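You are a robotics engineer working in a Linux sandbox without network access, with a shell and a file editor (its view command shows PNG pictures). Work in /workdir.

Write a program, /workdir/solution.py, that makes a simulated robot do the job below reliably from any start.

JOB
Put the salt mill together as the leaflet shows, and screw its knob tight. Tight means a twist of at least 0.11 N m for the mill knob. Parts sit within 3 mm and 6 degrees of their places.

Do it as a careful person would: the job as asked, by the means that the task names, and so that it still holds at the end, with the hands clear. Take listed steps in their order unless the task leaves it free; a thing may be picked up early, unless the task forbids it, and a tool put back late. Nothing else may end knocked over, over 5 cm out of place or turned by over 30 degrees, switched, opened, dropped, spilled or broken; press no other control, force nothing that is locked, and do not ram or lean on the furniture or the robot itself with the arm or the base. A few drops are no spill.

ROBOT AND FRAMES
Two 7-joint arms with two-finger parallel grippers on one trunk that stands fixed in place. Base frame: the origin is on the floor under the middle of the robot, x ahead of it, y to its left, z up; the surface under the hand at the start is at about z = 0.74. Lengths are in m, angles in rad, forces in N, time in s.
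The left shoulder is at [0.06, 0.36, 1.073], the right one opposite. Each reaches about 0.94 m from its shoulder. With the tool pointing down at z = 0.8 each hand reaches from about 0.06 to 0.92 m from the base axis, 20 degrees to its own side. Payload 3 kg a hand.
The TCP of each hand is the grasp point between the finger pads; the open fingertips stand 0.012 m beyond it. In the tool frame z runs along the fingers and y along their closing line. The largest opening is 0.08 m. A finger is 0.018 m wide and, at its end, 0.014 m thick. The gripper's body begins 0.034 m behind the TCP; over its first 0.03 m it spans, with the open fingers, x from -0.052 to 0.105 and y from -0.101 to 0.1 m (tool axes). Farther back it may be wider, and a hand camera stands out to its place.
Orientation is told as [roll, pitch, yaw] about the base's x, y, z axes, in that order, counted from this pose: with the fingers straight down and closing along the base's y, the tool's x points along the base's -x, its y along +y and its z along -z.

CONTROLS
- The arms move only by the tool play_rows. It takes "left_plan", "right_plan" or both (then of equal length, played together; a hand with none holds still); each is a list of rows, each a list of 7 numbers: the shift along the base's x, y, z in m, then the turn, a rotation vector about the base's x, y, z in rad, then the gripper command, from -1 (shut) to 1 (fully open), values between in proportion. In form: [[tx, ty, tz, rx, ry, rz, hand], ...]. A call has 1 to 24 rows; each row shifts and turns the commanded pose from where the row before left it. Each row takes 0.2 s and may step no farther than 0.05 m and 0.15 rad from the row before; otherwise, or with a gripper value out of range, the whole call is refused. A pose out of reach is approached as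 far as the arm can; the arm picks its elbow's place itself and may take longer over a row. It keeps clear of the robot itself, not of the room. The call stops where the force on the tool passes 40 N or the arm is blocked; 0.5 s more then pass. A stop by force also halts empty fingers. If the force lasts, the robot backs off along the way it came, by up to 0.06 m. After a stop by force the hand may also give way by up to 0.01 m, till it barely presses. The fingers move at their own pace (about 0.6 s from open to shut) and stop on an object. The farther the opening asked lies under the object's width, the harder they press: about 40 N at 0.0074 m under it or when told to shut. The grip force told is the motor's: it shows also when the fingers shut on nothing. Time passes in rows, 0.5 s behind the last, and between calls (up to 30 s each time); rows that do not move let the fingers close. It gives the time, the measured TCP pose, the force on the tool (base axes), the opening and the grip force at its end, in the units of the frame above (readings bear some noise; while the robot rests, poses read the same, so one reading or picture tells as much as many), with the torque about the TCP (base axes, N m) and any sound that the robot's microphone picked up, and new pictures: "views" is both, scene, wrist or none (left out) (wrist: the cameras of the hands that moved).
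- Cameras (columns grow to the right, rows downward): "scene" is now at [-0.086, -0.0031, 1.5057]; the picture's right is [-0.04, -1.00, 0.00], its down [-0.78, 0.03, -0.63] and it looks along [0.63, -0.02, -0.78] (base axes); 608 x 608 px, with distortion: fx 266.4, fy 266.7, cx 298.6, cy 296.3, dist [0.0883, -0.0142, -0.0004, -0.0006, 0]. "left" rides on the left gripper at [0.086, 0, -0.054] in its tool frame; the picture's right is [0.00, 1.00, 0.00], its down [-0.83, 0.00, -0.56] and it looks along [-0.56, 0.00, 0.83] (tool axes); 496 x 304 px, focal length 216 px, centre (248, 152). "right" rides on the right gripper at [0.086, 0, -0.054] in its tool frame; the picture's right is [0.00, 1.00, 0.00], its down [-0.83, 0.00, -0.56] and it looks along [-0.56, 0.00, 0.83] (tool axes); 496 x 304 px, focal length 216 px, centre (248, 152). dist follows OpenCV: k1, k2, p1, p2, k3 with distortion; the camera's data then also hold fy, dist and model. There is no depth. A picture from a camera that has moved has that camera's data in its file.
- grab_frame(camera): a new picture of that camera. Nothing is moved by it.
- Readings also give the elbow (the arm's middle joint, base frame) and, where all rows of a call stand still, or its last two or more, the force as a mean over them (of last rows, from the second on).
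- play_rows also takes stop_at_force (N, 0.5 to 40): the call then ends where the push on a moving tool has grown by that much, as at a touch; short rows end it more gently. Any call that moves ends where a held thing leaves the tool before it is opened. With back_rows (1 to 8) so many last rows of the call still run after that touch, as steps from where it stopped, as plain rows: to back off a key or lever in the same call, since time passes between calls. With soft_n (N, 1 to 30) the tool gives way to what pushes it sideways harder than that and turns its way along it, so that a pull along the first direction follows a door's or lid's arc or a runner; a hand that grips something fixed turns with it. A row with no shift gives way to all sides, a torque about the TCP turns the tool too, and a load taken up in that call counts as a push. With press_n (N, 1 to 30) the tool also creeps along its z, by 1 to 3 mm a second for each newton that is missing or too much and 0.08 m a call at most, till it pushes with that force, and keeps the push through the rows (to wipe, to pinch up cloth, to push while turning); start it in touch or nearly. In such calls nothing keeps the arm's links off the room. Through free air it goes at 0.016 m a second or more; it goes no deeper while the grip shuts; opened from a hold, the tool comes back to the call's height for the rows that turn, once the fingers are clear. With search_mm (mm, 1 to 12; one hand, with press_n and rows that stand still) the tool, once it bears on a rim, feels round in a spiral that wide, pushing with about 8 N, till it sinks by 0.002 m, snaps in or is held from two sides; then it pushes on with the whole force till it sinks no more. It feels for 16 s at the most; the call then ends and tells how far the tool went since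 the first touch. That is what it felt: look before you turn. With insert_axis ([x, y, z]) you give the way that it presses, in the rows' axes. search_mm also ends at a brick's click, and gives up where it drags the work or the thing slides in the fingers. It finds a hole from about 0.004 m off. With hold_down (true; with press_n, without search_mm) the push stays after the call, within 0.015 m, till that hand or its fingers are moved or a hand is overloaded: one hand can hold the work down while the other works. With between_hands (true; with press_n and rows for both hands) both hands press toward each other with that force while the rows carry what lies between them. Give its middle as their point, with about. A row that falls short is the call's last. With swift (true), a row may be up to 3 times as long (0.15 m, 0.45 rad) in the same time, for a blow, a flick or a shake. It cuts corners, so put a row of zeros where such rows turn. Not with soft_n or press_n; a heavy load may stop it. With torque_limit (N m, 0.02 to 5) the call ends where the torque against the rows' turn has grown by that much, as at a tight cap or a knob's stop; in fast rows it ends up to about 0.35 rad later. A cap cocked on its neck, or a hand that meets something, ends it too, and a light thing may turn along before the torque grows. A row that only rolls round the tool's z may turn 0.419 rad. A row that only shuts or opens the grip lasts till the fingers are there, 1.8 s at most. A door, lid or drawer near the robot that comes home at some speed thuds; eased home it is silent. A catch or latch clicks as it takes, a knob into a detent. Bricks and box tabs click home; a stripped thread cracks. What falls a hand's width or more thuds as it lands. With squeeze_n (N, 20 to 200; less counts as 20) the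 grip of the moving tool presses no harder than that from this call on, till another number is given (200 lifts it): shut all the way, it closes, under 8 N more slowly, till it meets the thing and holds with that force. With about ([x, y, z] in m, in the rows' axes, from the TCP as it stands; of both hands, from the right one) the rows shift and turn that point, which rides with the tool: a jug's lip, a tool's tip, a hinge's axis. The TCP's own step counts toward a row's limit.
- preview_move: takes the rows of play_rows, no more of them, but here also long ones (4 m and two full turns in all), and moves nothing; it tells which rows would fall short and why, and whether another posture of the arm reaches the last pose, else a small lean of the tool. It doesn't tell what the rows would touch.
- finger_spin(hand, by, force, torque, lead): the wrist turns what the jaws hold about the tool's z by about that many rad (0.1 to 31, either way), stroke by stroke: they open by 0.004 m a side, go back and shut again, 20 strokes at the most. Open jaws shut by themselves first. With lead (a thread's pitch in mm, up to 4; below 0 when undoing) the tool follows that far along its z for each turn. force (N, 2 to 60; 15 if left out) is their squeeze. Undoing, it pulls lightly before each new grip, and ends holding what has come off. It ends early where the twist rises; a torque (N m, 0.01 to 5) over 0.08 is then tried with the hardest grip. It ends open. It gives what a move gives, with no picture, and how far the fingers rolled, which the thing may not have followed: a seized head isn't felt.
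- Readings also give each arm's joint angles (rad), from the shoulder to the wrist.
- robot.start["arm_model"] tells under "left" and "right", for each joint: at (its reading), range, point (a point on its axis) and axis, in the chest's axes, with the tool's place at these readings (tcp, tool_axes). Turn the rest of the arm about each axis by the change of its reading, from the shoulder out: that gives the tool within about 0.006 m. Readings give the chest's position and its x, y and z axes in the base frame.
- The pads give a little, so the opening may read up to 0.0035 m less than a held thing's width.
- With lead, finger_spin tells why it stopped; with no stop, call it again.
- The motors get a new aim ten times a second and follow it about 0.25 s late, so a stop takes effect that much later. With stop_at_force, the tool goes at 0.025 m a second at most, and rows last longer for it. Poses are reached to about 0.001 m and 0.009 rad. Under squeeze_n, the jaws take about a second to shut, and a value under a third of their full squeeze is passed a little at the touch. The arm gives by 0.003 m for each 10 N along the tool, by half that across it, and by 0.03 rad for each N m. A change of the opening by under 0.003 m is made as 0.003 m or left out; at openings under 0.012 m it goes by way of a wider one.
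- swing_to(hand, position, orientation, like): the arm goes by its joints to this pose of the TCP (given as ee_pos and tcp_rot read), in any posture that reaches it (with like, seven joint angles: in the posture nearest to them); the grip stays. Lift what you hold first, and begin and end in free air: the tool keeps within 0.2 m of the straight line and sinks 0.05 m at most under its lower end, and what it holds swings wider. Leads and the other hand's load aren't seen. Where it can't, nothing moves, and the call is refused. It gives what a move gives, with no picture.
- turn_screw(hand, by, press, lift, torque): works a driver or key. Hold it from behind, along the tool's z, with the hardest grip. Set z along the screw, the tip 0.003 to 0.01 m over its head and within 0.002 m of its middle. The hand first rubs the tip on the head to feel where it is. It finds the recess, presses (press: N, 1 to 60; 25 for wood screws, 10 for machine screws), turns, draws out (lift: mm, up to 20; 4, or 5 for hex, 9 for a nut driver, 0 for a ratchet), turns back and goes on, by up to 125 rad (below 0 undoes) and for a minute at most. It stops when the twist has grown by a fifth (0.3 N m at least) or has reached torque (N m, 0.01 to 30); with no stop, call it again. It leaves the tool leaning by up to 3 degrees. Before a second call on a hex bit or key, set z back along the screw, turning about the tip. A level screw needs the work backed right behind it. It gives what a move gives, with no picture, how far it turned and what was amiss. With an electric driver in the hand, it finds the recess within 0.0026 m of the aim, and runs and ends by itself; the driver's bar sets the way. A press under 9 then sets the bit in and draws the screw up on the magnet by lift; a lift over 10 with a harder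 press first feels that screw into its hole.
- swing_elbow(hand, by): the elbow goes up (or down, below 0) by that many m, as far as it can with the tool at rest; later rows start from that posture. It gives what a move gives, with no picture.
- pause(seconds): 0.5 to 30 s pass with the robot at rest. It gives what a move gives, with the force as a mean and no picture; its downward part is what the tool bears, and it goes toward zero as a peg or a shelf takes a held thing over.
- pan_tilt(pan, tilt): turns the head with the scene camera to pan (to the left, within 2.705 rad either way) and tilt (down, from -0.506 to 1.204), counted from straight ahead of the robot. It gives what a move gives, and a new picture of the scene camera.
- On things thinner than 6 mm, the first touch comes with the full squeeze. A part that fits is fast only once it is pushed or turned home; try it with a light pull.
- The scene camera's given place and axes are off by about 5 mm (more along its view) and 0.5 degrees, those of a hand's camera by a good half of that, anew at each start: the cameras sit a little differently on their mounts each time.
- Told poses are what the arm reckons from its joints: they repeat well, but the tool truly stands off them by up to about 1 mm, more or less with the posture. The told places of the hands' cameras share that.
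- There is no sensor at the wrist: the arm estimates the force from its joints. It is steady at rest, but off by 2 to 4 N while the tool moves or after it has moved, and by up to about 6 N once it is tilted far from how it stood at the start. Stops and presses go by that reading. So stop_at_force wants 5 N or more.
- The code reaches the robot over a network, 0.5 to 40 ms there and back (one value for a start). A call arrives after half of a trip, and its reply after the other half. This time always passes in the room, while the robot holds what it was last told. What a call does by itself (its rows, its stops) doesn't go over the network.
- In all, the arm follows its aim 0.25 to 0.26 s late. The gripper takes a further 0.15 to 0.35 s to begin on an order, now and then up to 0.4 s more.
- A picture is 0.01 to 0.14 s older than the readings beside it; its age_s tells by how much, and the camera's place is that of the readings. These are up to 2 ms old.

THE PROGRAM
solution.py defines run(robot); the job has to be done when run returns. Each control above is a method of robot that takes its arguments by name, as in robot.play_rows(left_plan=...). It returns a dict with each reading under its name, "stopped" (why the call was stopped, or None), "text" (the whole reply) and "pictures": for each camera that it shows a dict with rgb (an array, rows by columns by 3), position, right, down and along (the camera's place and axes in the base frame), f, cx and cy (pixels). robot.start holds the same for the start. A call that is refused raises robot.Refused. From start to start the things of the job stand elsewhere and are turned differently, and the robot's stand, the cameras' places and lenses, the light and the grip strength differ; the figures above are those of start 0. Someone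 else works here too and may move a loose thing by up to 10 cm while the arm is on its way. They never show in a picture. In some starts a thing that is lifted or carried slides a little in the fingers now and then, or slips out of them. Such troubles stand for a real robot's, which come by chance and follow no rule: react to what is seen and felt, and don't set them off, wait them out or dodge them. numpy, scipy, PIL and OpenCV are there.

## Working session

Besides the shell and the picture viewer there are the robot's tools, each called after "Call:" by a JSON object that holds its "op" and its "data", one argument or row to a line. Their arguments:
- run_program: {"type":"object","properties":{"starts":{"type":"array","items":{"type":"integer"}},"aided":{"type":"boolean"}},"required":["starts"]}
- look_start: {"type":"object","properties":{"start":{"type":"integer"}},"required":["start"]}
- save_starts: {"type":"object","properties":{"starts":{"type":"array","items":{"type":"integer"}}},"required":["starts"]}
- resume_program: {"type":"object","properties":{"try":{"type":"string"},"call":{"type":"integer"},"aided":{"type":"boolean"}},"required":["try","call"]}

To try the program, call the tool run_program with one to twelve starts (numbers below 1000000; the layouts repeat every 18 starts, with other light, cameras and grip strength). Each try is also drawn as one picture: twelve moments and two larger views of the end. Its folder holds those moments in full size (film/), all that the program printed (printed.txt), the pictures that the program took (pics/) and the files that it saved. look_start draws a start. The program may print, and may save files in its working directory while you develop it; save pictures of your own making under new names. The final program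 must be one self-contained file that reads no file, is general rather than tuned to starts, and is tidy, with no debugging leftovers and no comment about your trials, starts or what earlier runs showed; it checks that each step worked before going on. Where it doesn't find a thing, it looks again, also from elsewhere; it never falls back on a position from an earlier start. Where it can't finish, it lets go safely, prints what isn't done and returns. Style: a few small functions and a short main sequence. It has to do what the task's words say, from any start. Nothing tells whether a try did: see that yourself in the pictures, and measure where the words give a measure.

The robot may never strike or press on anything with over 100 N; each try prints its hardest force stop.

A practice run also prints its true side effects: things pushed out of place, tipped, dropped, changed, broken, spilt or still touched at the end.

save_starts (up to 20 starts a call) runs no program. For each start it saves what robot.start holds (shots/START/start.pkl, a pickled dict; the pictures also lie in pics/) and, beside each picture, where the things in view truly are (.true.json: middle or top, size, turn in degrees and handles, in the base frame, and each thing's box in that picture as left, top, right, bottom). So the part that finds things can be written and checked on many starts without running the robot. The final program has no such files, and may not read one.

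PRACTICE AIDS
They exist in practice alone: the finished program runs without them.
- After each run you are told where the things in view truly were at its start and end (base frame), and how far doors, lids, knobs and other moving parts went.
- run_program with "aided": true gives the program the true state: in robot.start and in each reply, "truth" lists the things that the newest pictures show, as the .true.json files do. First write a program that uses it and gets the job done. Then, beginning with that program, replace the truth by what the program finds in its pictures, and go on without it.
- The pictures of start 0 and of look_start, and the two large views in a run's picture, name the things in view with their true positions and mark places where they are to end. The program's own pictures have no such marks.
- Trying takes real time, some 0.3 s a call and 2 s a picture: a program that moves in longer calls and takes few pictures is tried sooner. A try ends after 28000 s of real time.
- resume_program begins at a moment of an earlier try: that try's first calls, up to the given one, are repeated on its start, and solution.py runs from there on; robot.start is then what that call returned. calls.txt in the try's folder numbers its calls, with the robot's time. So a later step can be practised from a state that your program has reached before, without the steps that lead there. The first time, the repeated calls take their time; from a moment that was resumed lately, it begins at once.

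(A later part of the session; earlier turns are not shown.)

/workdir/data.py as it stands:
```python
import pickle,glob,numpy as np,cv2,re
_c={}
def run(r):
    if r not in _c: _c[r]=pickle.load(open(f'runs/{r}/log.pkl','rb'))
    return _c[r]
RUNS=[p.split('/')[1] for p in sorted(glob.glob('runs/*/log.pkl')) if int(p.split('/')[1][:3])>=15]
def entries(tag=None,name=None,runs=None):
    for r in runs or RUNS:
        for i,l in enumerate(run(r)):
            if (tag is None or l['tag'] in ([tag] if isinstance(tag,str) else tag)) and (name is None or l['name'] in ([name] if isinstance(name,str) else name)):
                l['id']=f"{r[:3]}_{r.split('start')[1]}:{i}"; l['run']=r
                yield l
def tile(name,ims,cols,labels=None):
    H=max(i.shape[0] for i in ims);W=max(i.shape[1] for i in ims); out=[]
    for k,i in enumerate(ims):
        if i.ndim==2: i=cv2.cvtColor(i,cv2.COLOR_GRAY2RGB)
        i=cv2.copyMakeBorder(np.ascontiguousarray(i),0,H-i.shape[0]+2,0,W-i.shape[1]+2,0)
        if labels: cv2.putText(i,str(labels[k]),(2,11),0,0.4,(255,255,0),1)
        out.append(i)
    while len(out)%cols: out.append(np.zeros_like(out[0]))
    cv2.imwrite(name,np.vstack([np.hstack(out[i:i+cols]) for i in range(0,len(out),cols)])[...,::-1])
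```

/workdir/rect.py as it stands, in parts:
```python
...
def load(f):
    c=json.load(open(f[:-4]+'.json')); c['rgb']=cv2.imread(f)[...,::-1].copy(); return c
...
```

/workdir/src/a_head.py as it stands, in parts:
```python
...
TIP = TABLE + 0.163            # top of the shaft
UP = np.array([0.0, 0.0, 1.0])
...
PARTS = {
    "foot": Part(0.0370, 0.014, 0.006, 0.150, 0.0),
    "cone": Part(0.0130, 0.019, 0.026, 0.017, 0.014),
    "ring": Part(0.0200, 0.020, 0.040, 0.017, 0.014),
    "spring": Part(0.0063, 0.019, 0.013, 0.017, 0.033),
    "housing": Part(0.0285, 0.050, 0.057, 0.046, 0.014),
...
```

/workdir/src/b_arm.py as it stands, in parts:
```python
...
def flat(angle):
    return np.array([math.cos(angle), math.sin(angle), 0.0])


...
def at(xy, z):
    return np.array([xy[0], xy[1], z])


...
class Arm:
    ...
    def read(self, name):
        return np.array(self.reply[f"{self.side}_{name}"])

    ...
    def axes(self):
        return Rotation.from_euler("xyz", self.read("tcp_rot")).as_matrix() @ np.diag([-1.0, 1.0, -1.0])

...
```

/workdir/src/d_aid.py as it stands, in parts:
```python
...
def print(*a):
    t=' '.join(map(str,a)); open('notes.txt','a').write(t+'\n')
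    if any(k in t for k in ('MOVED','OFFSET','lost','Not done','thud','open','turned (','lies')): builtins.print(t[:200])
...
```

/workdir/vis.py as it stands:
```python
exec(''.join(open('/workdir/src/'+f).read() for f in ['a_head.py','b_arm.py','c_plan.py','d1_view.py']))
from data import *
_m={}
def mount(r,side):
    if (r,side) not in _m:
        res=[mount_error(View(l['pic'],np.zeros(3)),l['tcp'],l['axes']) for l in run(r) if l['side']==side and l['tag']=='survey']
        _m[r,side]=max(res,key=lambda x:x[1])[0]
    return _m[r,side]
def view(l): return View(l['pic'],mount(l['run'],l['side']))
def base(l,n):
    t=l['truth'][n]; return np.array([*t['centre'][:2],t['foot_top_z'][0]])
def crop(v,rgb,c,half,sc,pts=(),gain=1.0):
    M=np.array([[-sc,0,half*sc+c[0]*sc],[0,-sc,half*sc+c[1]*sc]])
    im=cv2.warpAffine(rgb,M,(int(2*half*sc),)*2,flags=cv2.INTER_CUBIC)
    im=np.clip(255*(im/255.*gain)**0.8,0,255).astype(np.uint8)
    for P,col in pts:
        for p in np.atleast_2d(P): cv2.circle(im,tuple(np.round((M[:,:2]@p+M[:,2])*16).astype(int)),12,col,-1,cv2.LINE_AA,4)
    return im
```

View /workdir/v/a.png

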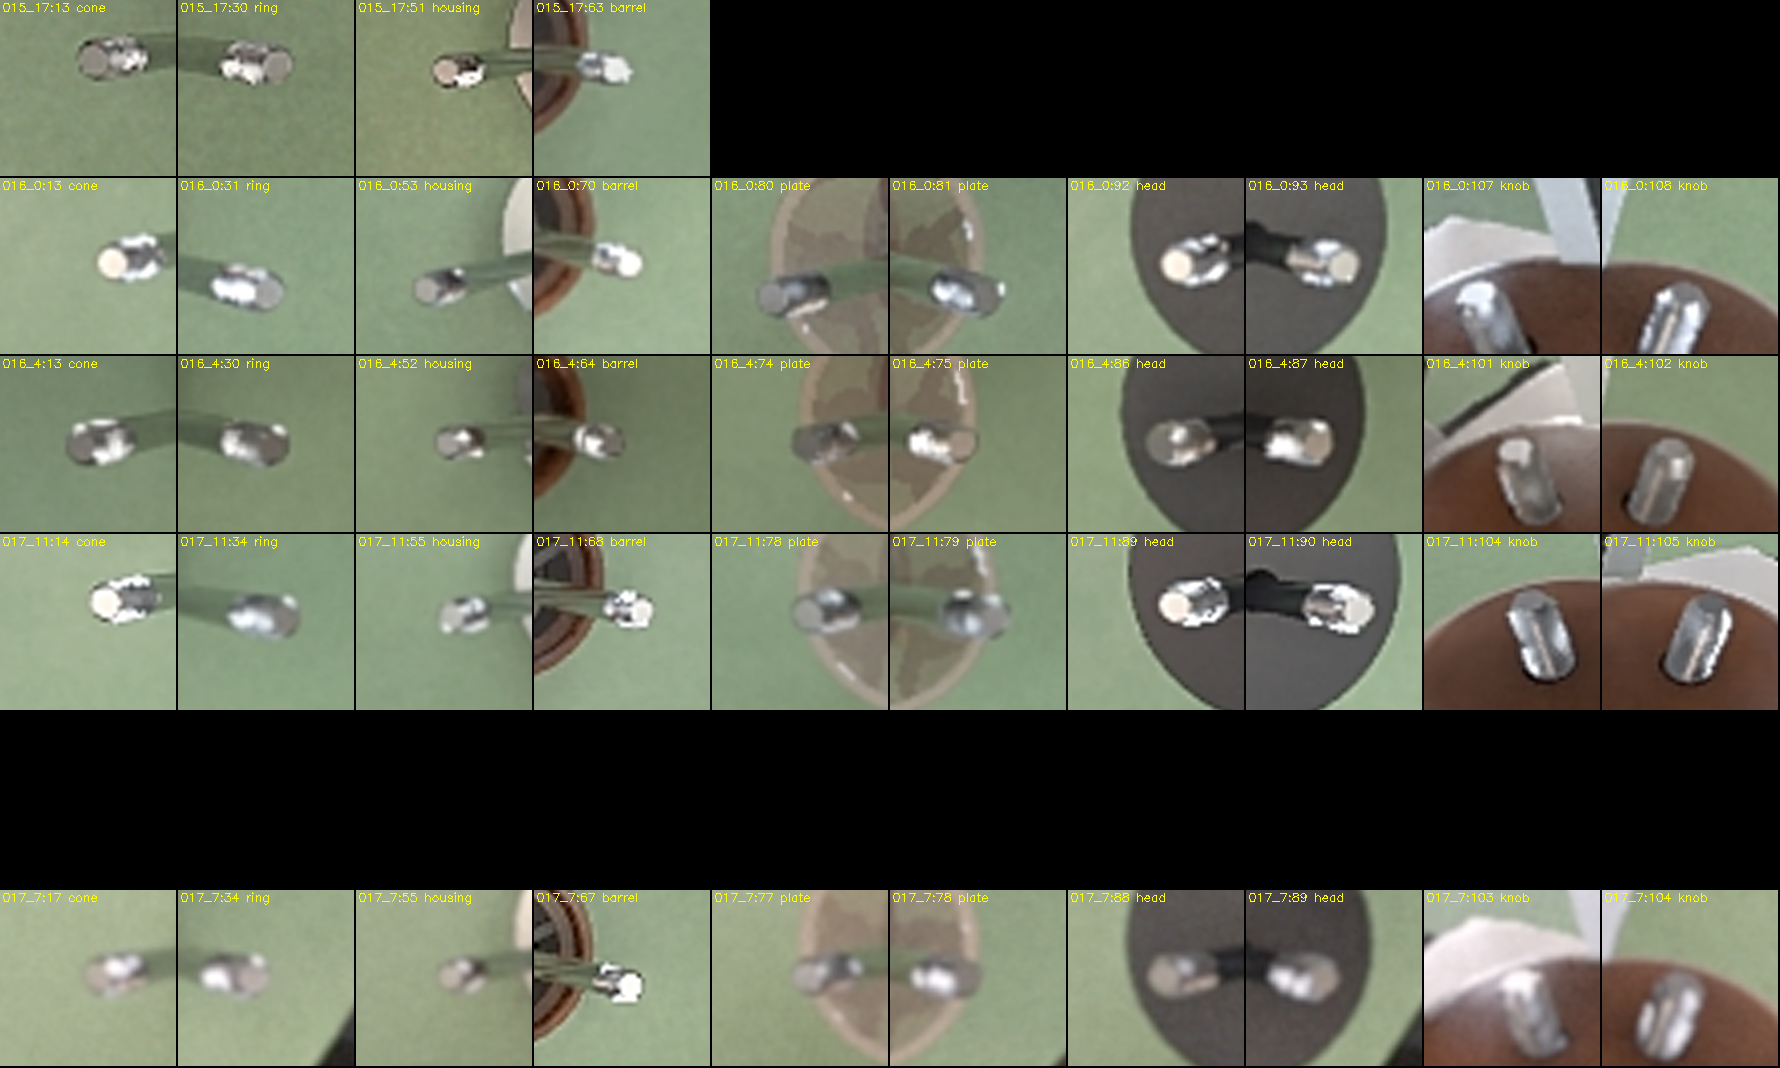

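```bash
cd /workdir && cat > src/d1_view.py <<'EOF'


# ---------------------------------------------------------------- pictures

ROUND = np.array([flat(angle)[:2] for angle in np.linspace(0, 2 * math.pi, 48, endpoint=False)])


def sample(image, pixels):
    """The image's values at some pixels (an array of three dimensions); NaN outside it."""
    return cv2.remap(image, pixels.astype(np.float32), None, cv2.INTER_LINEAR, borderValue=(math.nan,) * 3)


def lathe(profile, base):
    """Points on a round body, from the (radius, height) of its circles in mm and the middle of its base."""
    return base + 1e-3 * np.vstack([np.c_[radius * ROUND, np.full(len(ROUND), z)] for radius, z in profile])


class View:
    """A picture of a hand's camera, with its colours measured against the green table."""

    def __init__(self, picture, mount):
        self.axes = np.array([picture[key] for key in ("right", "down", "along")])
        self.position = np.array(picture["position"]) + mount @ self.axes
        self.f, self.centre = picture["f"], np.array([picture["cx"], picture["cy"]]) - 0.5
        self.rgb = cv2.GaussianBlur(picture["rgb"].astype(np.float32), (0, 0), 0.7)
        red, green, blue = cv2.split(np.log(self.rgb + 10))
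        colour = cv2.merge([red - green, blue - green, green])
        greenness = green - np.maximum(red, blue)
        table = np.median(colour[greenness > np.percentile(greenness, 80)], axis=0)
        for tolerance in (0.12, 0.08):
            bare = (np.linalg.norm((colour - table)[..., :2], axis=2) < tolerance).astype(np.float32)
            weight = cv2.blur(bare, (61, 61))[..., None]
            table = (cv2.blur(colour * bare[..., None], (61, 61)) + 0.02 * table) / (weight + 0.02)
        self.colour = colour - table       # redder, bluer and brighter than the table nearby
        self.solid = np.clip(np.linalg.norm(self.colour[..., :2], axis=2) / 0.1 - 0.5, 0, 1).astype(np.float32)

    def project(self, points):
        seen = (points - self.position) @ self.axes.T
        return self.centre + self.f * seen[..., :2] / np.maximum(seen[..., 2:], 0.01)

    def on_level(self, pixels, z):
        """Where the rays through some pixels meet the height z."""
        rays = (np.asarray(pixels) - self.centre) / self.f @ self.axes[:2] + self.axes[2]
        return self.position + rays * (z - self.position[2]) / np.minimum(rays[..., 2:], -0.01)

    def outline(self, body):
        """Points on the outline of a convex body, with their outward normals in the picture."""
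        return body[np.argmax(ROUND @ self.project(body).T, axis=1)], ROUND

    def edges(self, inside, pixels, normals, reach):
        """Seek along each normal where the map `inside` falls off: the pixels, and how sure each is."""
        steps = np.arange(-reach - 3, reach + 3.1, 0.25)
        grid = pixels[:, None] + steps[:, None] * normals[:, None]
        rgb, inside = sample(self.rgb, grid), sample(inside, grid)
        border = np.clip(np.nan_to_num(inside[:, 2:-22] - inside[:, 22:-2]), 0, 1)
        score = border * np.nan_to_num(np.linalg.norm(rgb[:, 9:-15] - rgb[:, 15:-9], axis=2))
        rows, best = np.arange(len(grid)), score.argmax(axis=1)
        return grid[rows, best + 12], border[rows, best]

    def fit(self, inside, trace, free, reach):
        """Shift a model along the free axes till its outline, trace(shift), lies on the picture's.
        Returns the shift and the share of the outline that was found."""
        amounts = np.zeros(len(free))
        for reach in (reach, reach / 2 + 1, 2.5, 2):
            points, normals = trace(amounts @ free)
            found, sure = self.edges(inside, self.project(points), normals, reach)
            misses = lambda more: ((self.project(points + 1e-3 * more @ free) - found) * normals).sum(axis=1)
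            more = least_squares(lambda more: np.r_[sure * misses(more), 0.02 * more], 0 * amounts,
                                 loss="cauchy", f_scale=reach / 4).x
            amounts += 1e-3 * more
        self.dbg = (self.project(points + 1e-3 * more @ free), found, sure, misses(more))
        return amounts @ free, np.mean(sure * (np.abs(misses(more)) < 1.2))


# Where the black pad of a wide open finger meets its light shank: the ends of two edges (mm, tool frame).
PAD_EDGES = [((9, 48, -2), (9, 48, 9)), ((6, 48, -5.5), (-6, 48, -5.5))]


def mount_error(view, tcp, axes):
    """How far the camera sits off its told place, from where it sees the open fingers; and how sure."""
    points, outward = [], []
    for ends, side in itertools.product(PAD_EDGES, (1, -1)):
        points += list(1e-3 * np.linspace(*ends, 12) * [1, side, 1] @ axes.T + tcp)
        du, dv = np.diff(view.project(np.array(points[-2:])), axis=0)[0]
        outward += [np.array([dv, -du]) / math.hypot(du, dv) * np.sign(dv) * side] * 12
    dark = -2 * view.colour[..., 2]
    shift, share = view.fit(dark, lambda shift: (np.array(points) + shift, np.array(outward)), np.eye(3), 14)
    return -view.axes @ shift, share
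EOF
cat > t_f.py <<'EOF'
from vis import *
ims=[];A=[]
for r in RUNS:
  for side in ('left','right'):
    res=[]
    for l in [l for l in run(r) if l['side']==side and l['width']>0.0795]:
        v=View(l['pic'],np.zeros(3))
        m,s=mount_error(v,l['tcp'],l['axes']); res.append([*1e3*m,s,*v.dbg[3].reshape(4,12).mean(1)])
        if len(res)==1 and len(ims)<12:
          for sgn in (1,-1):
            c=v.project(1e-3*np.array([0,sgn*50,-5])@l['axes'].T+l['tcp'])
            ims.append(crop(v,l['pic']['rgb'],c,45,4,[(v.dbg[0],(255,0,0)),(v.dbg[1],(0,255,255))]))
    res=np.array(res); A.append(np.median(res,0))
    print(r,side,len(res),np.median(res,0).round(2),'sd',res.std(0)[:3].round(2),'minshare',res[:,3].min().round(2))
print(np.mean(A,0).round(2),np.std(A,0).round(2))
tile('v/a.png',ims,4)
EOF
python t_f.py
```

```text
015_start17 left 2 [-1.51 -1.39  1.9   0.95  0.04  0.31  0.07 -0.08] sd [0.18 0.31 0.24] minshare 0.94
015_start17 right 2 [ 0.95 -1.8   2.09  0.99  0.15  0.03 -0.04  0.03] sd [0.05 0.09 0.07] minshare 0.98
015_start3 left 2 [ 0.67 -0.28  2.15  0.97 -0.08  0.28  0.15 -0.16] sd [0.09 0.12 0.09] minshare 0.95
015_start3 right 2 [ 0.77  2.14 -1.51  0.97  0.15  0.13 -0.03  0.03] sd [0.01 0.07 0.05] minshare 0.96
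016_start0 left 7 [ 2.66  1.6  -0.23  0.96  0.08  0.3   0.08 -0.07] sd [0.18 0.15 0.25] minshare 0.96
016_start0 right 4 [-1.87  5.55  6.01  0.96  0.33  0.01 -0.12  0.11] sd [0.08 0.11 0.04] minshare 0.94
016_start1 left 7 [-2.01  3.11  2.6   0.96  0.07  0.27  0.05 -0.05] sd [0.12 0.11 0.1 ] minshare 0.96
016_start1 right 8 [ 2.16  1.97 -0.34  0.96  0.27  0.08 -0.05  0.05] sd [0.22 0.12 0.07] minshare 0.94
016_start4 left 5 [0.38 2.12 2.91 0.96 0.18 0.2  0.   0.  ] sd [0.18 0.19 0.21] minshare 0.96
016_start4 right 6 [-1.07  1.25 -2.2   0.94  0.12  0.29  0.06 -0.06] sd [0.19 0.16 0.1 ] minshare 0.94
016_start5 left 7 [ 1.14  1.73 -0.89  0.96  0.04  0.31  0.1  -0.09] sd [0.12 0.07 0.2 ] minshare 0.94
016_start5 right 4 [-1.26 -1.9   2.74  0.96  0.01  0.28  0.11 -0.13] sd [0.13 0.18 0.11] minshare 0.96
017_start11 left 4 [ 2.4  -0.46  2.1   0.96  0.28  0.07 -0.08  0.09] sd [0.07 0.15 0.04] minshare 0.96
017_start11 right 8 [ 1.63  0.98  2.36  0.96  0.45 -0.17 -0.19  0.2 ] sd [0.18 0.2  0.14] minshare 0.94
017_start12 left 7 [-0.22  0.11  2.16  0.96  0.09  0.27  0.01 -0.03] sd [0.24 0.17 0.26] minshare 0.94
017_start12 right 6 [-1.69  1.1  -3.11  0.96  0.12  0.25  0.06 -0.06] sd [0.14 0.18 0.2 ] minshare 0.96
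017_start13 left 2 [-0.04  0.7   1.13  0.94  0.16  0.26  0.01 -0.01] sd [0.14 0.09 0.06] minshare 0.94
017_start13 right 2 [ 1.23 -1.93  1.62  0.96 -0.11  0.36  0.2  -0.21] sd [0.01 0.   0.05] minshare 0.96
017_start6 left 7 [-0.26  0.46  3.69  0.96  0.09  0.31  0.06 -0.06] sd [0.11 0.19 0.13] minshare 0.94
017_start6 right 5 [-1.82 -0.5   1.56  0.96  0.14  0.21  0.05 -0.05] sd [0.19 0.13 0.1 ] minshare 0.96
017_start7 left 5 [ 2.49  2.79 -2.5   0.96  0.11  0.3   0.08 -0.08] sd [0.09 0.09 0.17] minshare 0.94
017_start7 right 7 [-0.28  1.19 -1.68  0.96  0.22  0.14  0.   -0.  ] sd [0.18 0.16 0.12] minshare 0.96
017_start8 left 2 [ 1.03  1.4   5.41  0.98 -0.17  0.42  0.16 -0.2 ] sd [0.17 0.24 0.14] minshare 0.98
017_start8 right 2 [ 2.11  2.53  1.26  0.96  0.09  0.3   0.13 -0.14] sd [0.05 0.13 0.06] minshare 0.96
[ 0.32  0.94  1.22  0.96  0.12  0.22  0.04 -0.04] [1.49 1.75 2.31 0.01 0.13 0.13 0.09 0.09]
```

View /workdir/v/a.png

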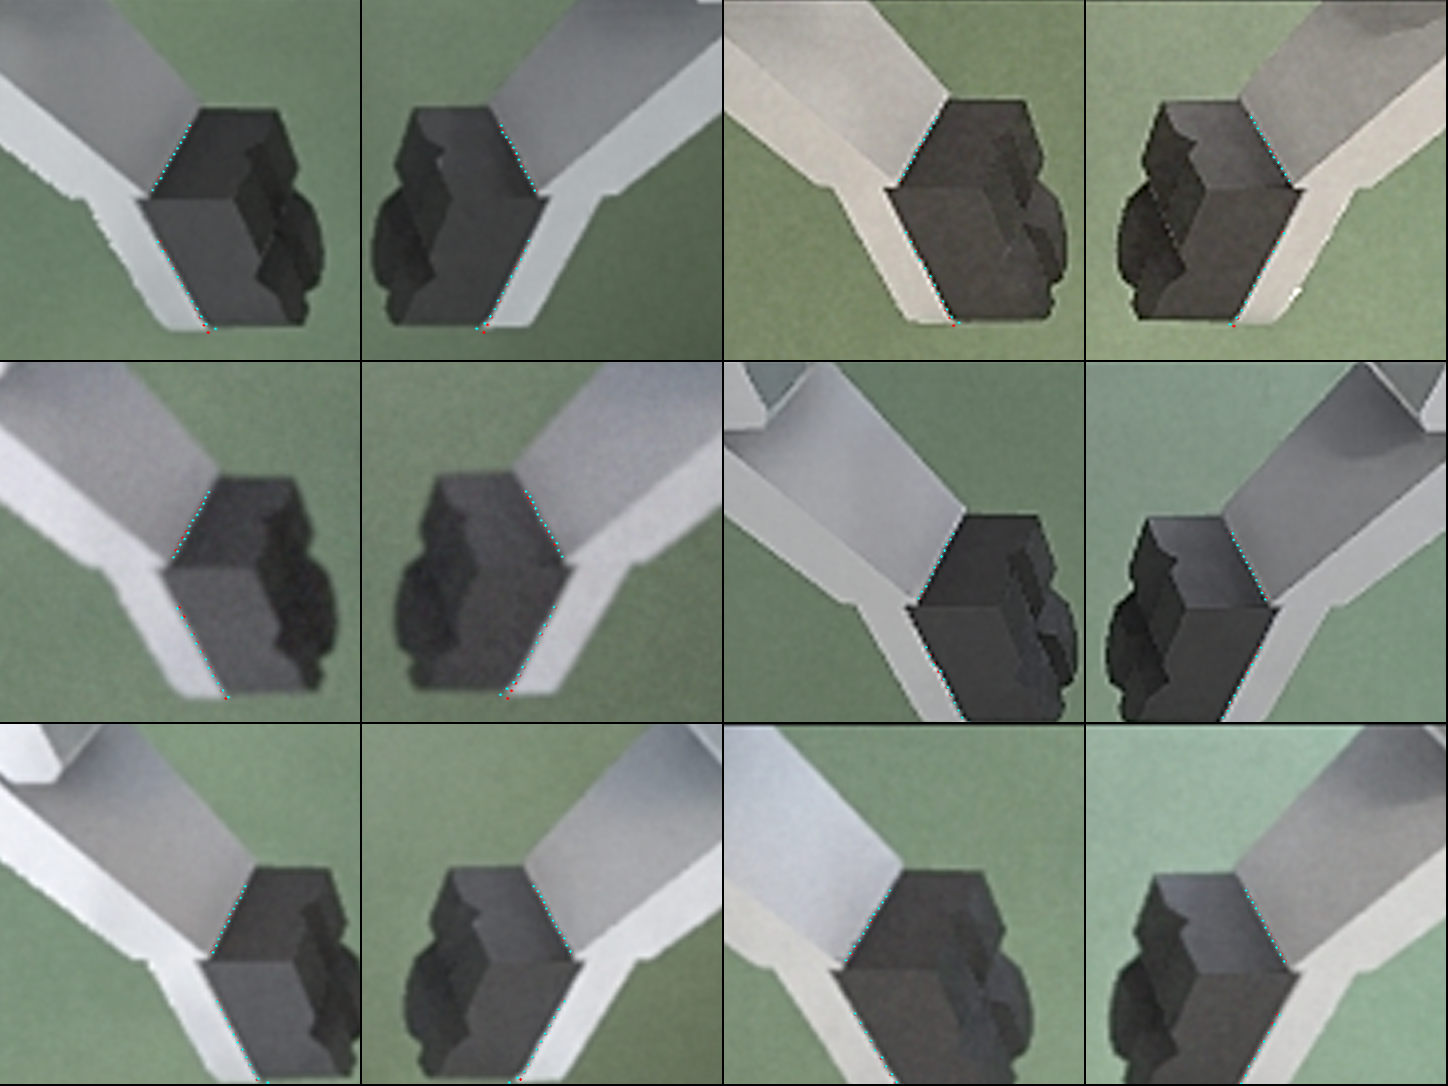

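```bash
cd /workdir && sed -i 's/PAD_EDGES = .*/PAD_EDGES = [((9, 48, -4), (9, 48, 7)), ((5, 48, -5.5), (-7, 48, -5.5))]/' src/d1_view.py && cat > vis.py <<'EOF'
import os
exec(''.join(open('/workdir/src/'+f).read() for f in ['a_head.py','b_arm.py','c_plan.py','d1_view.py']+(['d2_find.py'] if os.path.exists('/workdir/src/d2_find.py') else [])))
from data import *
_m={}
def mount(r,side):
    if (r,side) not in _m:
        res=[mount_error(View(l['pic'],np.zeros(3)),l['tcp'],l['axes'])[0] for l in run(r) if l['side']==side and l['tag']=='survey']
        _m[r,side]=np.mean(res,0)
    return _m[r,side]
def view(l):
    if 'v' not in l: l['v']=View(l['pic'],mount(l['run'],l['side']))
    return l['v']
def base(l,n):
    t=l['truth'][n]; return np.array([*t['centre'][:2],t['foot_top_z'][0]])
def crop(v,rgb,c,half,sc,pts=(),gain=1.0):
    M=np.array([[-sc,0,half*sc+c[0]*sc],[0,-sc,half*sc+c[1]*sc]])
    im=cv2.warpAffine(rgb,M,(int(2*half*sc),)*2,flags=cv2.INTER_CUBIC)
    im=np.clip(255*(im/255.*gain)**0.8,0,255).astype(np.uint8)
    for P,col in pts:
        for p in np.atleast_2d(P): cv2.circle(im,tuple(np.round((M[:,:2]@p+M[:,2])*16).astype(int)),12,col,-1,cv2.LINE_AA,4)
    return im
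EOF
cat > t_c.py <<'EOF'
# colour statistics per part: sample points inside the material
from vis import *
INS={'foot':[(30,7),(22,14)],'cone':[(7,19),(10,10)],'ring':[(17.5,20),(18,10)],'spring':[(5.4,18),(5.4,10)],'housing':[(26.5,50),(26,25)],'barrel':[(22.8,60),(22.8,30)],'plate':[(20,15),(10,15)],'head':[(22,15),(10,22)],'knob':[(9,15),(4,17)]}
import collections
S=collections.defaultdict(list)
for l in entries(['high','hover']):
    n=l['name']
    if n not in l['seen']: continue
    v=view(l); c=sample(v.colour,v.project(lathe(INS[n],base(l,n)))[None])[0]
    S[n].append(c)
for n,c in S.items():
    a=np.vstack(c); m=np.array([np.nanmedian(x,0) for x in c])
    print(f"{n:8s}",len(c),'pix 5/50/95',*[np.nanpercentile(a[:,k],[5,50,95]).round(2) for k in range(3)],' med range',*[np.nanpercentile(m[:,k],[0,100]).round(2) for k in range(3)])
S=[]
for l in entries(['left','right']):
    v=view(l); c=sample(v.colour,v.project(lathe([(1,-1),(1,-5)],at(l['truth']['foot']['centre'],TIP)))[None])[0]; S.append(c)
a=np.vstack(S); print('tip',*[np.nanpercentile(a[:,k],[5,50,95]).round(2) for k in range(3)])
EOF
time python t_c.py
```

```text
foot     22 pix 5/50/95 [0.11 0.15 0.18] [0.17 0.23 0.26] [-0.49 -0.19  0.23]  med range [0.13 0.16] [0.18 0.25] [-0.34  0.01]
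cone     30 pix 5/50/95 [0.06 0.12 0.15] [0.11 0.21 0.24] [-0.31 -0.01  0.18]  med range [0.02 0.14] [0.02 0.24] [-0.15  0.19]
ring     25 pix 5/50/95 [0.11 0.14 0.16] [0.14 0.18 0.21] [0.25 0.45 0.7 ]  med range [0.13 0.16] [0.16 0.2 ] [0.34 0.62]
spring   20 pix 5/50/95 [0.09 0.22 0.4 ] [-0.86 -0.27 -0.07] [-0.83 -0.37  0.14]  med range [0.11 0.32] [-0.64 -0.08] [-0.54 -0.22]
housing  23 pix 5/50/95 [0.16 0.42 0.63] [-0.16 -0.01  0.13] [-1.1  -0.59 -0.15]  med range [0.33 0.52] [-0.08  0.07] [-0.74 -0.38]
barrel   18 pix 5/50/95 [0.06 0.13 0.22] [-0.    0.06  0.13] [-0.04  0.05  0.24]  med range [0.1  0.16] [0.05 0.08] [0.01 0.09]
plate    28 pix 5/50/95 [0.12 0.14 0.17] [0.17 0.21 0.24] [-0.73 -0.52 -0.24]  med range [0.12 0.15] [0.19 0.23] [-0.67 -0.38]
head     16 pix 5/50/95 [0.39 0.57 0.63] [-0.2  -0.07  0.09] [-0.89 -0.66 -0.29]  med range [0.53 0.59] [-0.11 -0.04] [-0.74 -0.39]
knob     16 pix 5/50/95 [0.12 0.15 0.18] [0.19 0.23 0.27] [-0.21  0.04  0.64]  med range [0.13 0.16] [0.22 0.26] [-0.12  0.2 ]
tip [0.06 0.13 0.19] [0.08 0.2  0.26] [-0.31 -0.    0.43]
real	0m10.157s
user	0m8.297s
sys	0m1.997s
```

```bash
cd /workdir && cat > t_p.py <<'EOF'
from vis import *
PROF={'foot':[(37,0),(37,6),(22,14)],'cone':[(13,0),(13,3),(9.5,19)],'ring':[(20,0),(20,20)],'spring':[(6.3,0),(6.3,19)],'housing':[(28.5,0),(28.5,50)],'barrel':[(24,0),(24,60)],'plate':[(22,0),(26.5,6),(26.5,15)],'head':[(26,0),(29,8),(24,19),(10,26)],'knob':[(13,0),(13,11),(8,16.5),(1,18)]}
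ims=[];lab=[]
L=list(entries())
for n in PARTS:
    c=[]
    for l in L:
        if n not in l['truth'] or n not in l['seen'] or l['truth'][n]['foot_top_z'][0]>0.7405 or l['name']==n: continue
        if n=='foot' and l['truth']['cone']['foot_top_z'][0]>.75 and l['name']!='cone': continue
        p=l['pic']; b=base(l,n); d=b-p['position']; dist=np.linalg.norm(d); obl=np.hypot(*d[:2])/dist
        s=np.array([p['right'],p['down'],p['along']])@d
        if s[2]<0.05 or abs(s[0]/s[2])>0.9 or not -0.5<s[1]/s[2]<0.15: continue
        c.append((obl**2/s[2],l))
    c.sort(key=lambda x:-x[0]); used=set(); k=0
    for _,l in c:
        if l['run'] in used: continue
        used.add(l['run']); v=view(l); b=base(l,n); body=lathe(PROF[n],b); px=v.project(body); half=np.ptp(px,axis=0).max()*0.65
        ims.append(crop(v,l['pic']['rgb'],(px.max(0)+px.min(0))/2,half,110/half,[(px[::2],(255,0,0))])); lab.append(l['id']+' '+n); k+=1
        if k==7: break
    while k<7: ims.append(np.zeros((5,5,3),np.uint8)); lab.append(''); k+=1
tile('v/a.png',ims,7,lab)
EOF
time python t_p.py
```

```text
real	0m3.462s
user	0m3.061s
sys	0m0.576s
```

View /workdir/v/a.png

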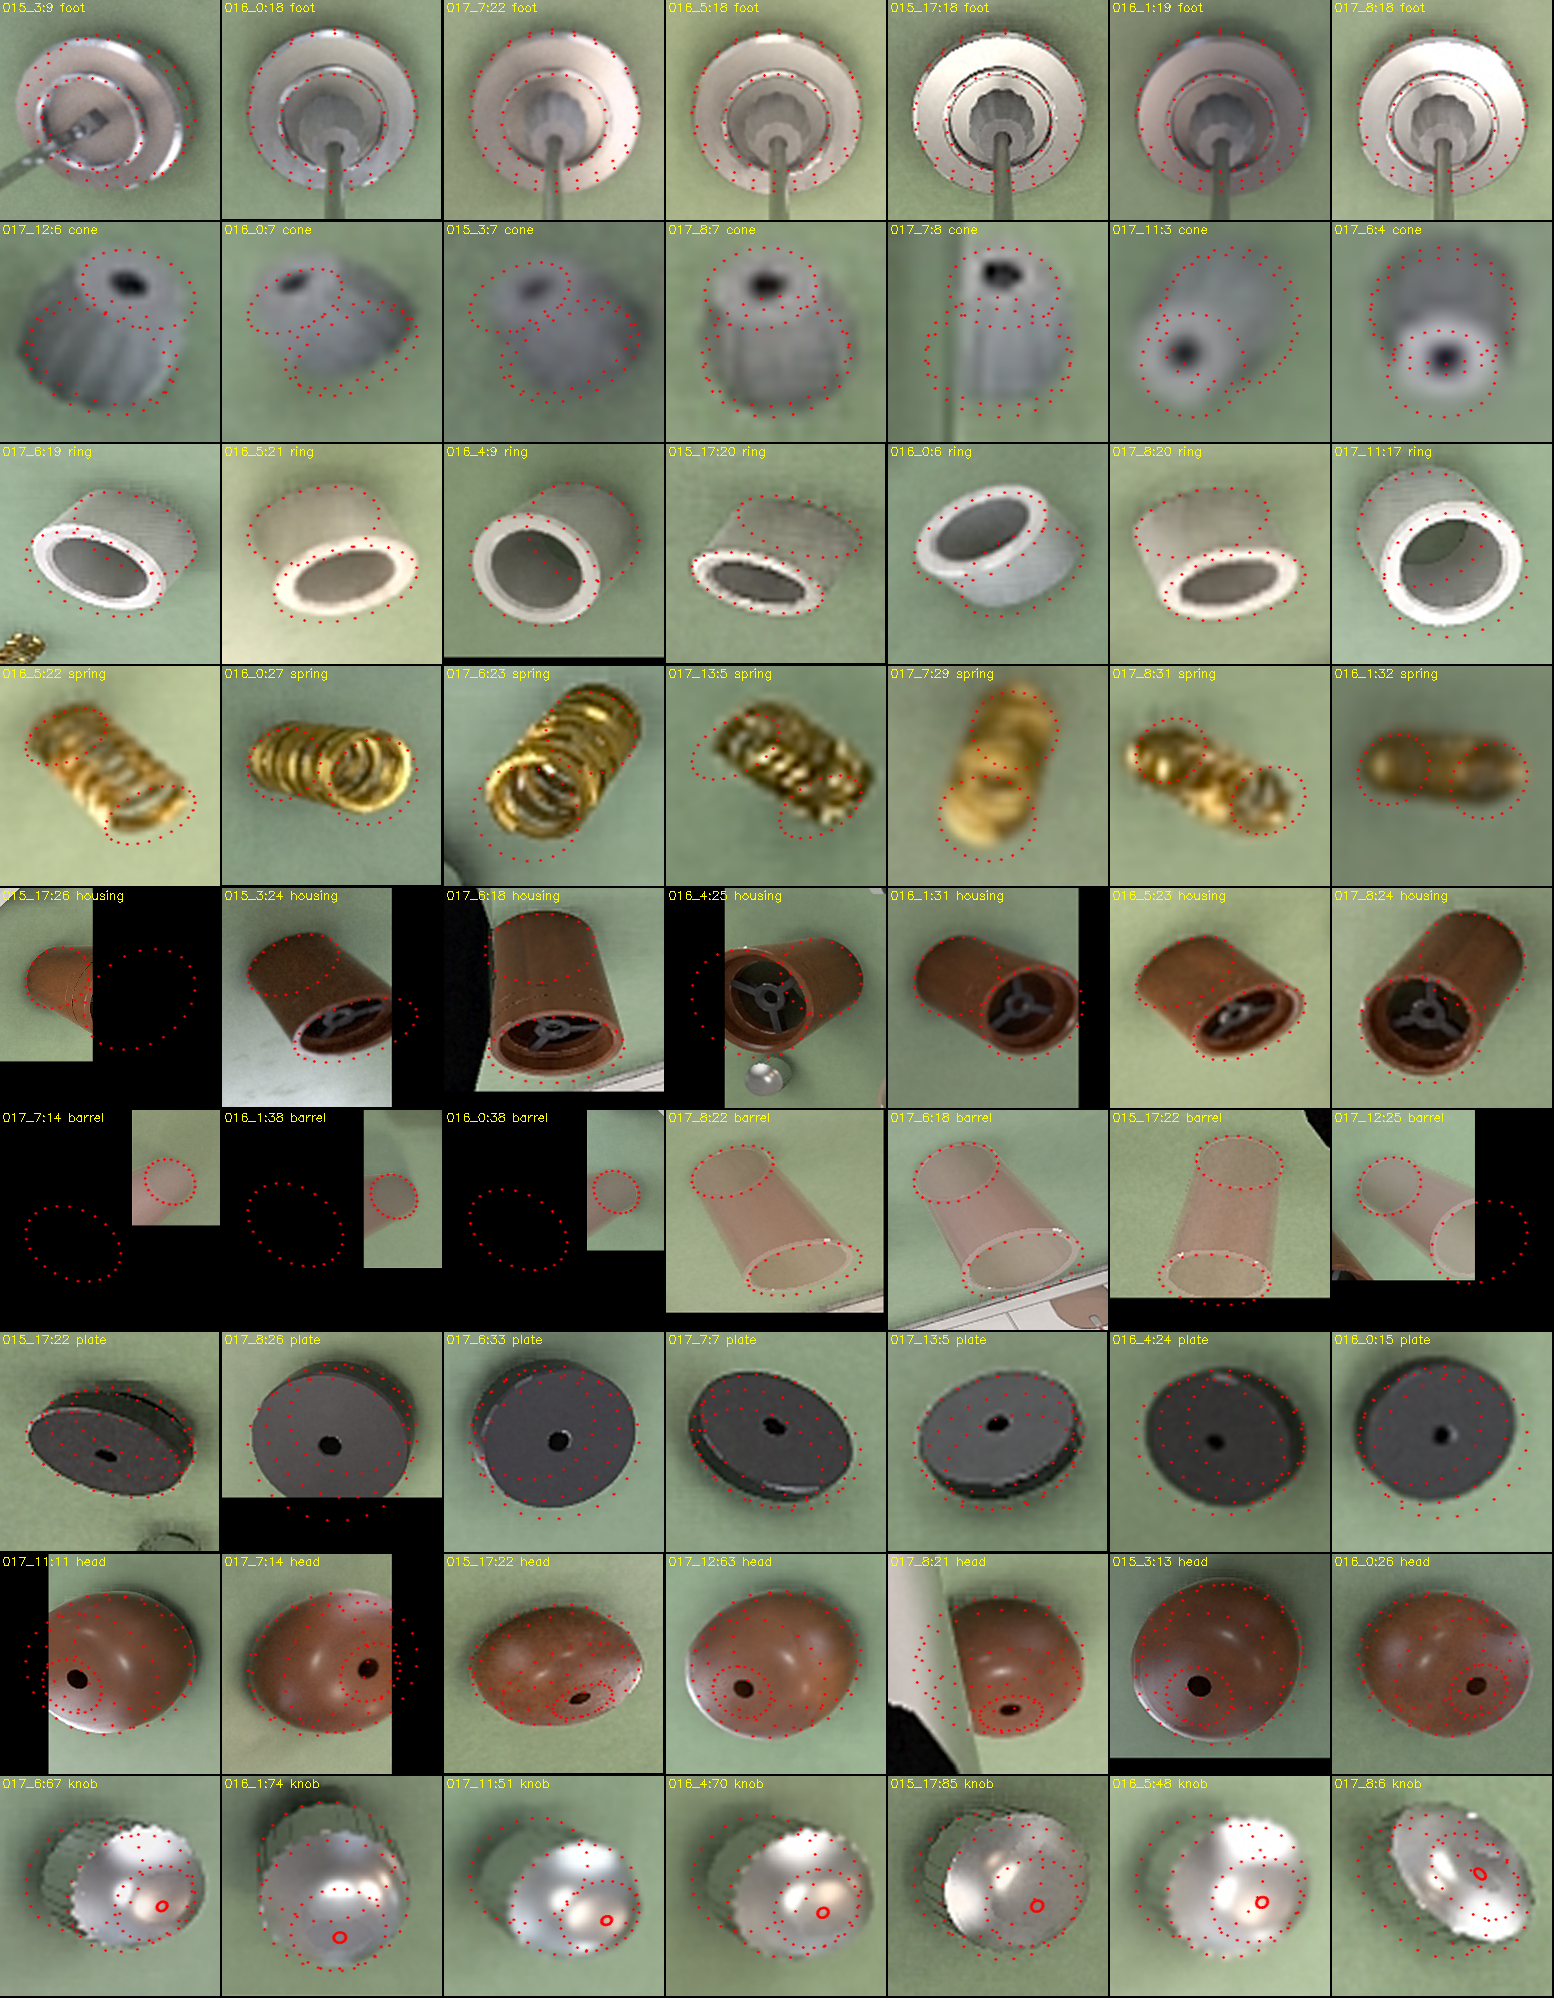

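```bash
cd /workdir && cat > t_cal.py <<'EOF'
from vis import *
import pickle,random
PROF={'foot':[(37,6.)],'cone':[(12.7,0),(9.3,19)],'ring':[(20,0),(20,20)],'spring':[(6.3,0),(6.3,18)],'housing':[(28,0),(28.5,50)],'barrel':[(24,0),(24,60)],'plate':[(22,0),(26.5,6),(26.5,15)],'head':[(26,0),(29,8),(27,15),(22,21),(10,26)],'knob':[(12.8,11),(8,16.5)],'tip':[(3,152),(2.1,163)]}
L=list(entries()); random.seed(0)
def steel(v):
    c=v.colour; return (np.clip(1.4-np.hypot(c[...,0]-.14,c[...,1]-.22)/0.12,0,1)+np.minimum(c[...,2],0)).astype(np.float32)
OBS=[]
for n in PROF:
    c=[]
    for l in L:
        m='foot' if n=='tip' else n
        if m not in l['truth'] or m not in l['seen'] or l['truth'][m]['foot_top_z'][0]>0.7405: continue
        if l['name']==n and l['tag'] not in('high','hover'): continue
        if n=='foot' and l['truth']['housing']['foot_top_z'][0]>.75: continue
        if n=='tip' and l['tag'] not in('left','right'): continue
        p=l['pic']; b=base(l,m); d=b+(0.16*UP if n=='tip' else 0)-p['position']
        s=np.array([p['right'],p['down'],p['along']])@d
        if s[2]<0.05 or np.linalg.norm(d)>0.27 or abs(s[0]/s[2])>0.9 or not -0.55<s[1]/s[2]<0.5: continue
        c.append(l)
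    random.shuffle(c); k=0
    for l in c[:150 if n=='tip' else 90]:
        v=view(l); b=base(l,'foot' if n=='tip' else n); body=lathe(PROF[n],b)
        ins=steel(v) if n=='tip' else v.solid
        sh,share=v.fit(ins,lambda s:v.outline(body+s),np.eye(3)[:2],5)
        if share>0.6 and np.linalg.norm(sh)<0.005:
            ok=(v.dbg[2]>0.5)&(np.abs(v.dbg[3])<2.2); k+=1
            OBS.append((n,l,b,v.dbg[1][ok],ROUND[ok],sh))
    print(n,len(c),k)
names=list(PROF); idx={}; x0=[0,0,0]
for n in names: idx[n]=len(x0); x0+=list(np.ravel(PROF[n]))
x0=np.array(x0,float)
def res(x):
    out=[]
    for n,l,b,found,nor,sh in OBS:
        v=l['v']; prof=x[idx[n]:idx[n]+2*len(PROF[n])].reshape(-1,2)
        px=v.project(lathe(prof,b-1e-3*x[:3]@v.axes))
        out.append((nor@px.T).max(1)-(nor*found).sum(1))
    return np.r_[np.concatenate(out),0.7*(x-x0)[3:]]
s=least_squares(res,x0,max_nfev=8)
print('mount offset',s.x[:3].round(2),'rms',np.sqrt(np.mean(s.fun**2)))
for n in names: print(n,s.x[idx[n]:idx[n]+2*len(PROF[n])].reshape(-1,2).round(1).tolist())
# where the pad edges must then be
ax=np.array([[0,1,0],[-.83,0,-.56],[-.56,0,.83]])
print('pad shift in tool frame',(s.x[:3]@ax).round(2))
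EOF
time python t_cal.py
```

```text
foot 93 41
cone 14 9
ring 25 16
spring 19 18
housing 25 15
barrel 52 5
plate 20 15
head 30 22
knob 40 38
tip 150 110
mount offset [ 0.03 -1.56 -1.31] rms 1.0773924298683177
foot [[36.4, 11.1]]
cone [[13.1, 1.5], [10.1, 17.1]]
ring [[19.4, 0.3], [19.9, 19.4]]
spring [[6.1, 0.6], [6.2, 18.3]]
housing [[29.2, 1.4], [28.6, 49.3]]
barrel [[22.4, -1.6], [23.7, 60.7]]
plate [[22.0, -0.0], [26.2, 6.3], [26.6, 13.9]]
head [[25.2, 1.9], [27.8, 11.3], [26.2, 18.9], [23.1, 22.6], [10.0, 26.0]]
knob [[13.1, 12.9], [10.7, 16.2]]
tip [[2.7, 151.9], [2.0, 163.0]]
pad shift in tool frame [ 2.02  0.03 -0.22]
real	0m19.613s
user	0m19.350s
sys	0m2.151s
```

```bash
cd /workdir && sed -i 's/PAD_EDGES = .*/PAD_EDGES = [((11, 48, -4.2), (11, 48, 6.8)), ((7, 48, -5.7), (-5, 48, -5.7))]/' src/d1_view.py && sed -i "s/^PROF=.*/PROF={'foot':[(36.5,10.)],'cone':[(13,1),(10,18)],'ring':[(19.5,0),(20,19.5)],'spring':[(6.2,0.5),(6.2,18.3)],'housing':[(28.5,0),(28.5,49.5)],'barrel':[(23.7,0),(23.7,60)],'plate':[(22,0),(26.3,6),(26.5,14)],'head':[(25,0),(28.5,9),(27.5,15),(23,21.5),(10,26)],'knob':[(13,12.5),(10,16.2)],'tip':[(2.8,152),(2.0,163)]}/; s/np.linalg.norm(d)>0.27/np.linalg.norm(d)>0.34/; s/share>0.6 and/share>0.5 and/; s/150 if n=='tip' else 90/150 if n=='tip' else 120/" t_cal.py && time python t_cal.py
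```

```text
foot 268 101
cone 34 27
ring 53 52
spring 43 43
housing 50 47
barrel 95 61
plate 44 40
head 61 59
knob 70 70
tip 150 140
mount offset [ 0.02  0.03 -0.09] rms 1.0428202313342467
foot [[36.2, 11.1]]
cone [[12.8, -1.3], [11.0, 14.9]]
ring [[19.4, 0.7], [19.9, 19.6]]
spring [[6.1, 0.8], [6.2, 18.4]]
housing [[28.6, 0.5], [28.5, 49.3]]
barrel [[23.0, 0.7], [23.6, 59.8]]
plate [[20.4, 1.8], [26.2, 7.1], [26.6, 13.9]]
head [[25.2, 1.8], [27.6, 10.7], [26.6, 17.5], [23.6, 22.2], [10.0, 26.0]]
knob [[13.0, 12.9], [11.1, 15.9]]
tip [[2.5, 151.8], [2.1, 162.9]]
pad shift in tool frame [ 0.03  0.02 -0.09]
real	0m27.996s
user	0m26.920s
sys	0m2.779s
```

```bash
cd /workdir && cat layouts.py; python - <<'EOF'
import glob,json,numpy as np
for s in sorted(glob.glob('shots/*'),key=lambda p:int(p.split('/')[1])):
    T={}
    for f in glob.glob(s+'/pics/*.true.json'):
        d=json.load(open(f))
        for t in (d if isinstance(d,list) else d.get('things',d.get('truth'))): T[t['name']]=t
    P=np.array([t['centre'][:2] for n,t in T.items() if any(k in n for k in('mill','grinding','barrel')) and 'leaflet' not in n])
    D=np.linalg.norm(P[:,None]-P,axis=2)+np.eye(len(P))
    print(s,len(P),P.min(0),P.max(0),'mind',D.min().round(3),'foot',T.get('mill foot',{}).get('centre'),'card',[ (t['centre'],t['yaw']) for n,t in T.items() if 'leaflet' in n],[n for n in T if not any(k in n for k in('mill','grinding','barrel'))])
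EOF
```

```text
import json,numpy as np,math
NAMES={'mill foot':'foot','grinding cone':'cone','grinding ring':'ring','mill spring':'spring','mill housing':'housing','clear barrel':'barrel','barrel plate':'plate','mill head':'head','mill knob':'knob','salt mill leaflet':'card'}
def layout(s):
    t={}
    for c in ['scene','left','right']:
        for x in json.load(open(f'shots/{s}/pics/000_{c}.true.json'))['things']: t[NAMES[x['name']]]=x
    return t
if __name__=='__main__':
    import cv2
    ims=[]
    for s in range(18):
        t=layout(s); im=np.full((300,440,3),255,np.uint8)
        P=lambda x,y:(int(180-y*400),int(300-(x-0.33)*400))
        for n,x in t.items():
            c=x['centre']
            if n=='card':
                a=math.radians(x['yaw']+90); u=np.array([math.cos(a),math.sin(a)]); v=np.array([-u[1],u[0]]); c=np.array(c[:2])
                pts=np.array([P(*(c+i*0.0965*u+j*0.21*v)) for i,j in((-1,-1),(-1,1),(1,1),(1,-1))]); cv2.polylines(im,[pts],True,(0,0,0))
            else:
                cv2.circle(im,P(*c[:2]),int(x['size'][0]*200),(0,0,255) if n=='foot' else (200,0,0),1,cv2.LINE_AA); cv2.putText(im,n[:2],P(c[0]-0.0,c[1]-x['size'][0]/2),0,0.35,(0,0,0))
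        cv2.putText(im,f"{s} d{(t['cone']['yaw']-t['foot']['yaw']+45)%90-45:.0f} f{t['foot']['yaw']:.0f}",(3,14),0,0.5,(0,0,0)); im[-1]=0; im[:,-1]=0
        ims.append(im)
    cv2.imwrite('v/layouts.png',np.vstack([np.hstack(ims[i:i+3]) for i in range(0,18,3)]))
shots/0 9 [ 0.579 -0.351] [0.826 0.25 ] mind 0.082 foot [0.678, -0.086, 0.821] card [([0.919, -0.015, 0.873], -87.0)] []
shots/1 9 [ 0.541 -0.442] [0.862 0.237] mind 0.112 foot [0.752, -0.099, 0.821] card [] []
shots/2 9 [ 0.46  -0.444] [0.723 0.113] mind 0.104 foot [0.662, -0.186, 0.821] card [([0.88, -0.01, 0.873], -95.0)] []
shots/3 9 [ 0.442 -0.388] [0.749 0.311] mind 0.09 foot [0.617, -0.142, 0.821] card [] []
shots/4 9 [ 0.466 -0.423] [0.773 0.169] mind 0.087 foot [0.73, 0.169, 0.821] card [([0.911, -0.127, 0.873], -84.0)] []
shots/5 9 [ 0.47  -0.439] [0.87  0.313] mind 0.103 foot [0.697, -0.199, 0.821] card [([0.896, -0.12, 0.873], -88.0)] []
shots/6 9 [ 0.558 -0.39 ] [0.817 0.229] mind 0.042 foot [0.561, 0.017, 0.821] card [] []
shots/7 9 [ 0.595 -0.372] [0.858 0.183] mind 0.102 foot [0.595, -0.153, 0.821] card [] []
shots/8 9 [ 0.523 -0.421] [0.709 0.188] mind 0.07 foot [0.551, -0.178, 0.821] card [] []
shots/9 9 [ 0.418 -0.425] [0.712 0.201] mind 0.088 foot [0.418, 0.052, 0.821] card [([0.899, -0.061, 0.873], -86.0)] []
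shots/10 9 [ 0.535 -0.373] [0.756 0.251] mind 0.096 foot [0.615, 0.029, 0.821] card [([0.919, -0.061, 0.873], -88.0)] []
shots/11 9 [ 0.449 -0.415] [0.781 0.188] mind 0.097 foot [0.663, -0.042, 0.821] card [([0.974, -0.045, 0.873], -87.0)] []
shots/12 9 [ 0.487 -0.523] [0.773 0.101] mind 0.082 foot [0.487, -0.225, 0.821] card [([0.932, -0.24, 0.873], -90.0)] []
shots/13 9 [ 0.449 -0.377] [0.823 0.199] mind 0.113 foot [0.596, -0.119, 0.821] card [] []
shots/14 9 [ 0.508 -0.438] [0.718 0.177] mind 0.067 foot [0.544, 0.117, 0.821] card [] []
shots/15 9 [ 0.6   -0.413] [0.834 0.163] mind 0.064 foot [0.774, 0.163, 0.821] card [] []
shots/16 9 [ 0.54  -0.399] [0.809 0.18 ] mind 0.079 foot [0.572, 0.18, 0.821] card [] []
shots/17 9 [ 0.53  -0.353] [0.765 0.168] mind 0.082 foot [0.765, -0.317, 0.821] card [([0.889, -0.026, 0.873], -80.0)] []
```

```bash
cd /workdir && cat > t_g.py <<'EOF'
from vis import *
ims=[];lab=[]
for r in RUNS[:6]:
    for l in list(entries('survey',None,[r]))[:4]:
        ims.append(l['pic']['rgb'][::-1,::-1]); lab.append(l['id'])
tile('v/a.png',ims,4,lab)
EOF
python t_g.py
```

```text
(no output)
```

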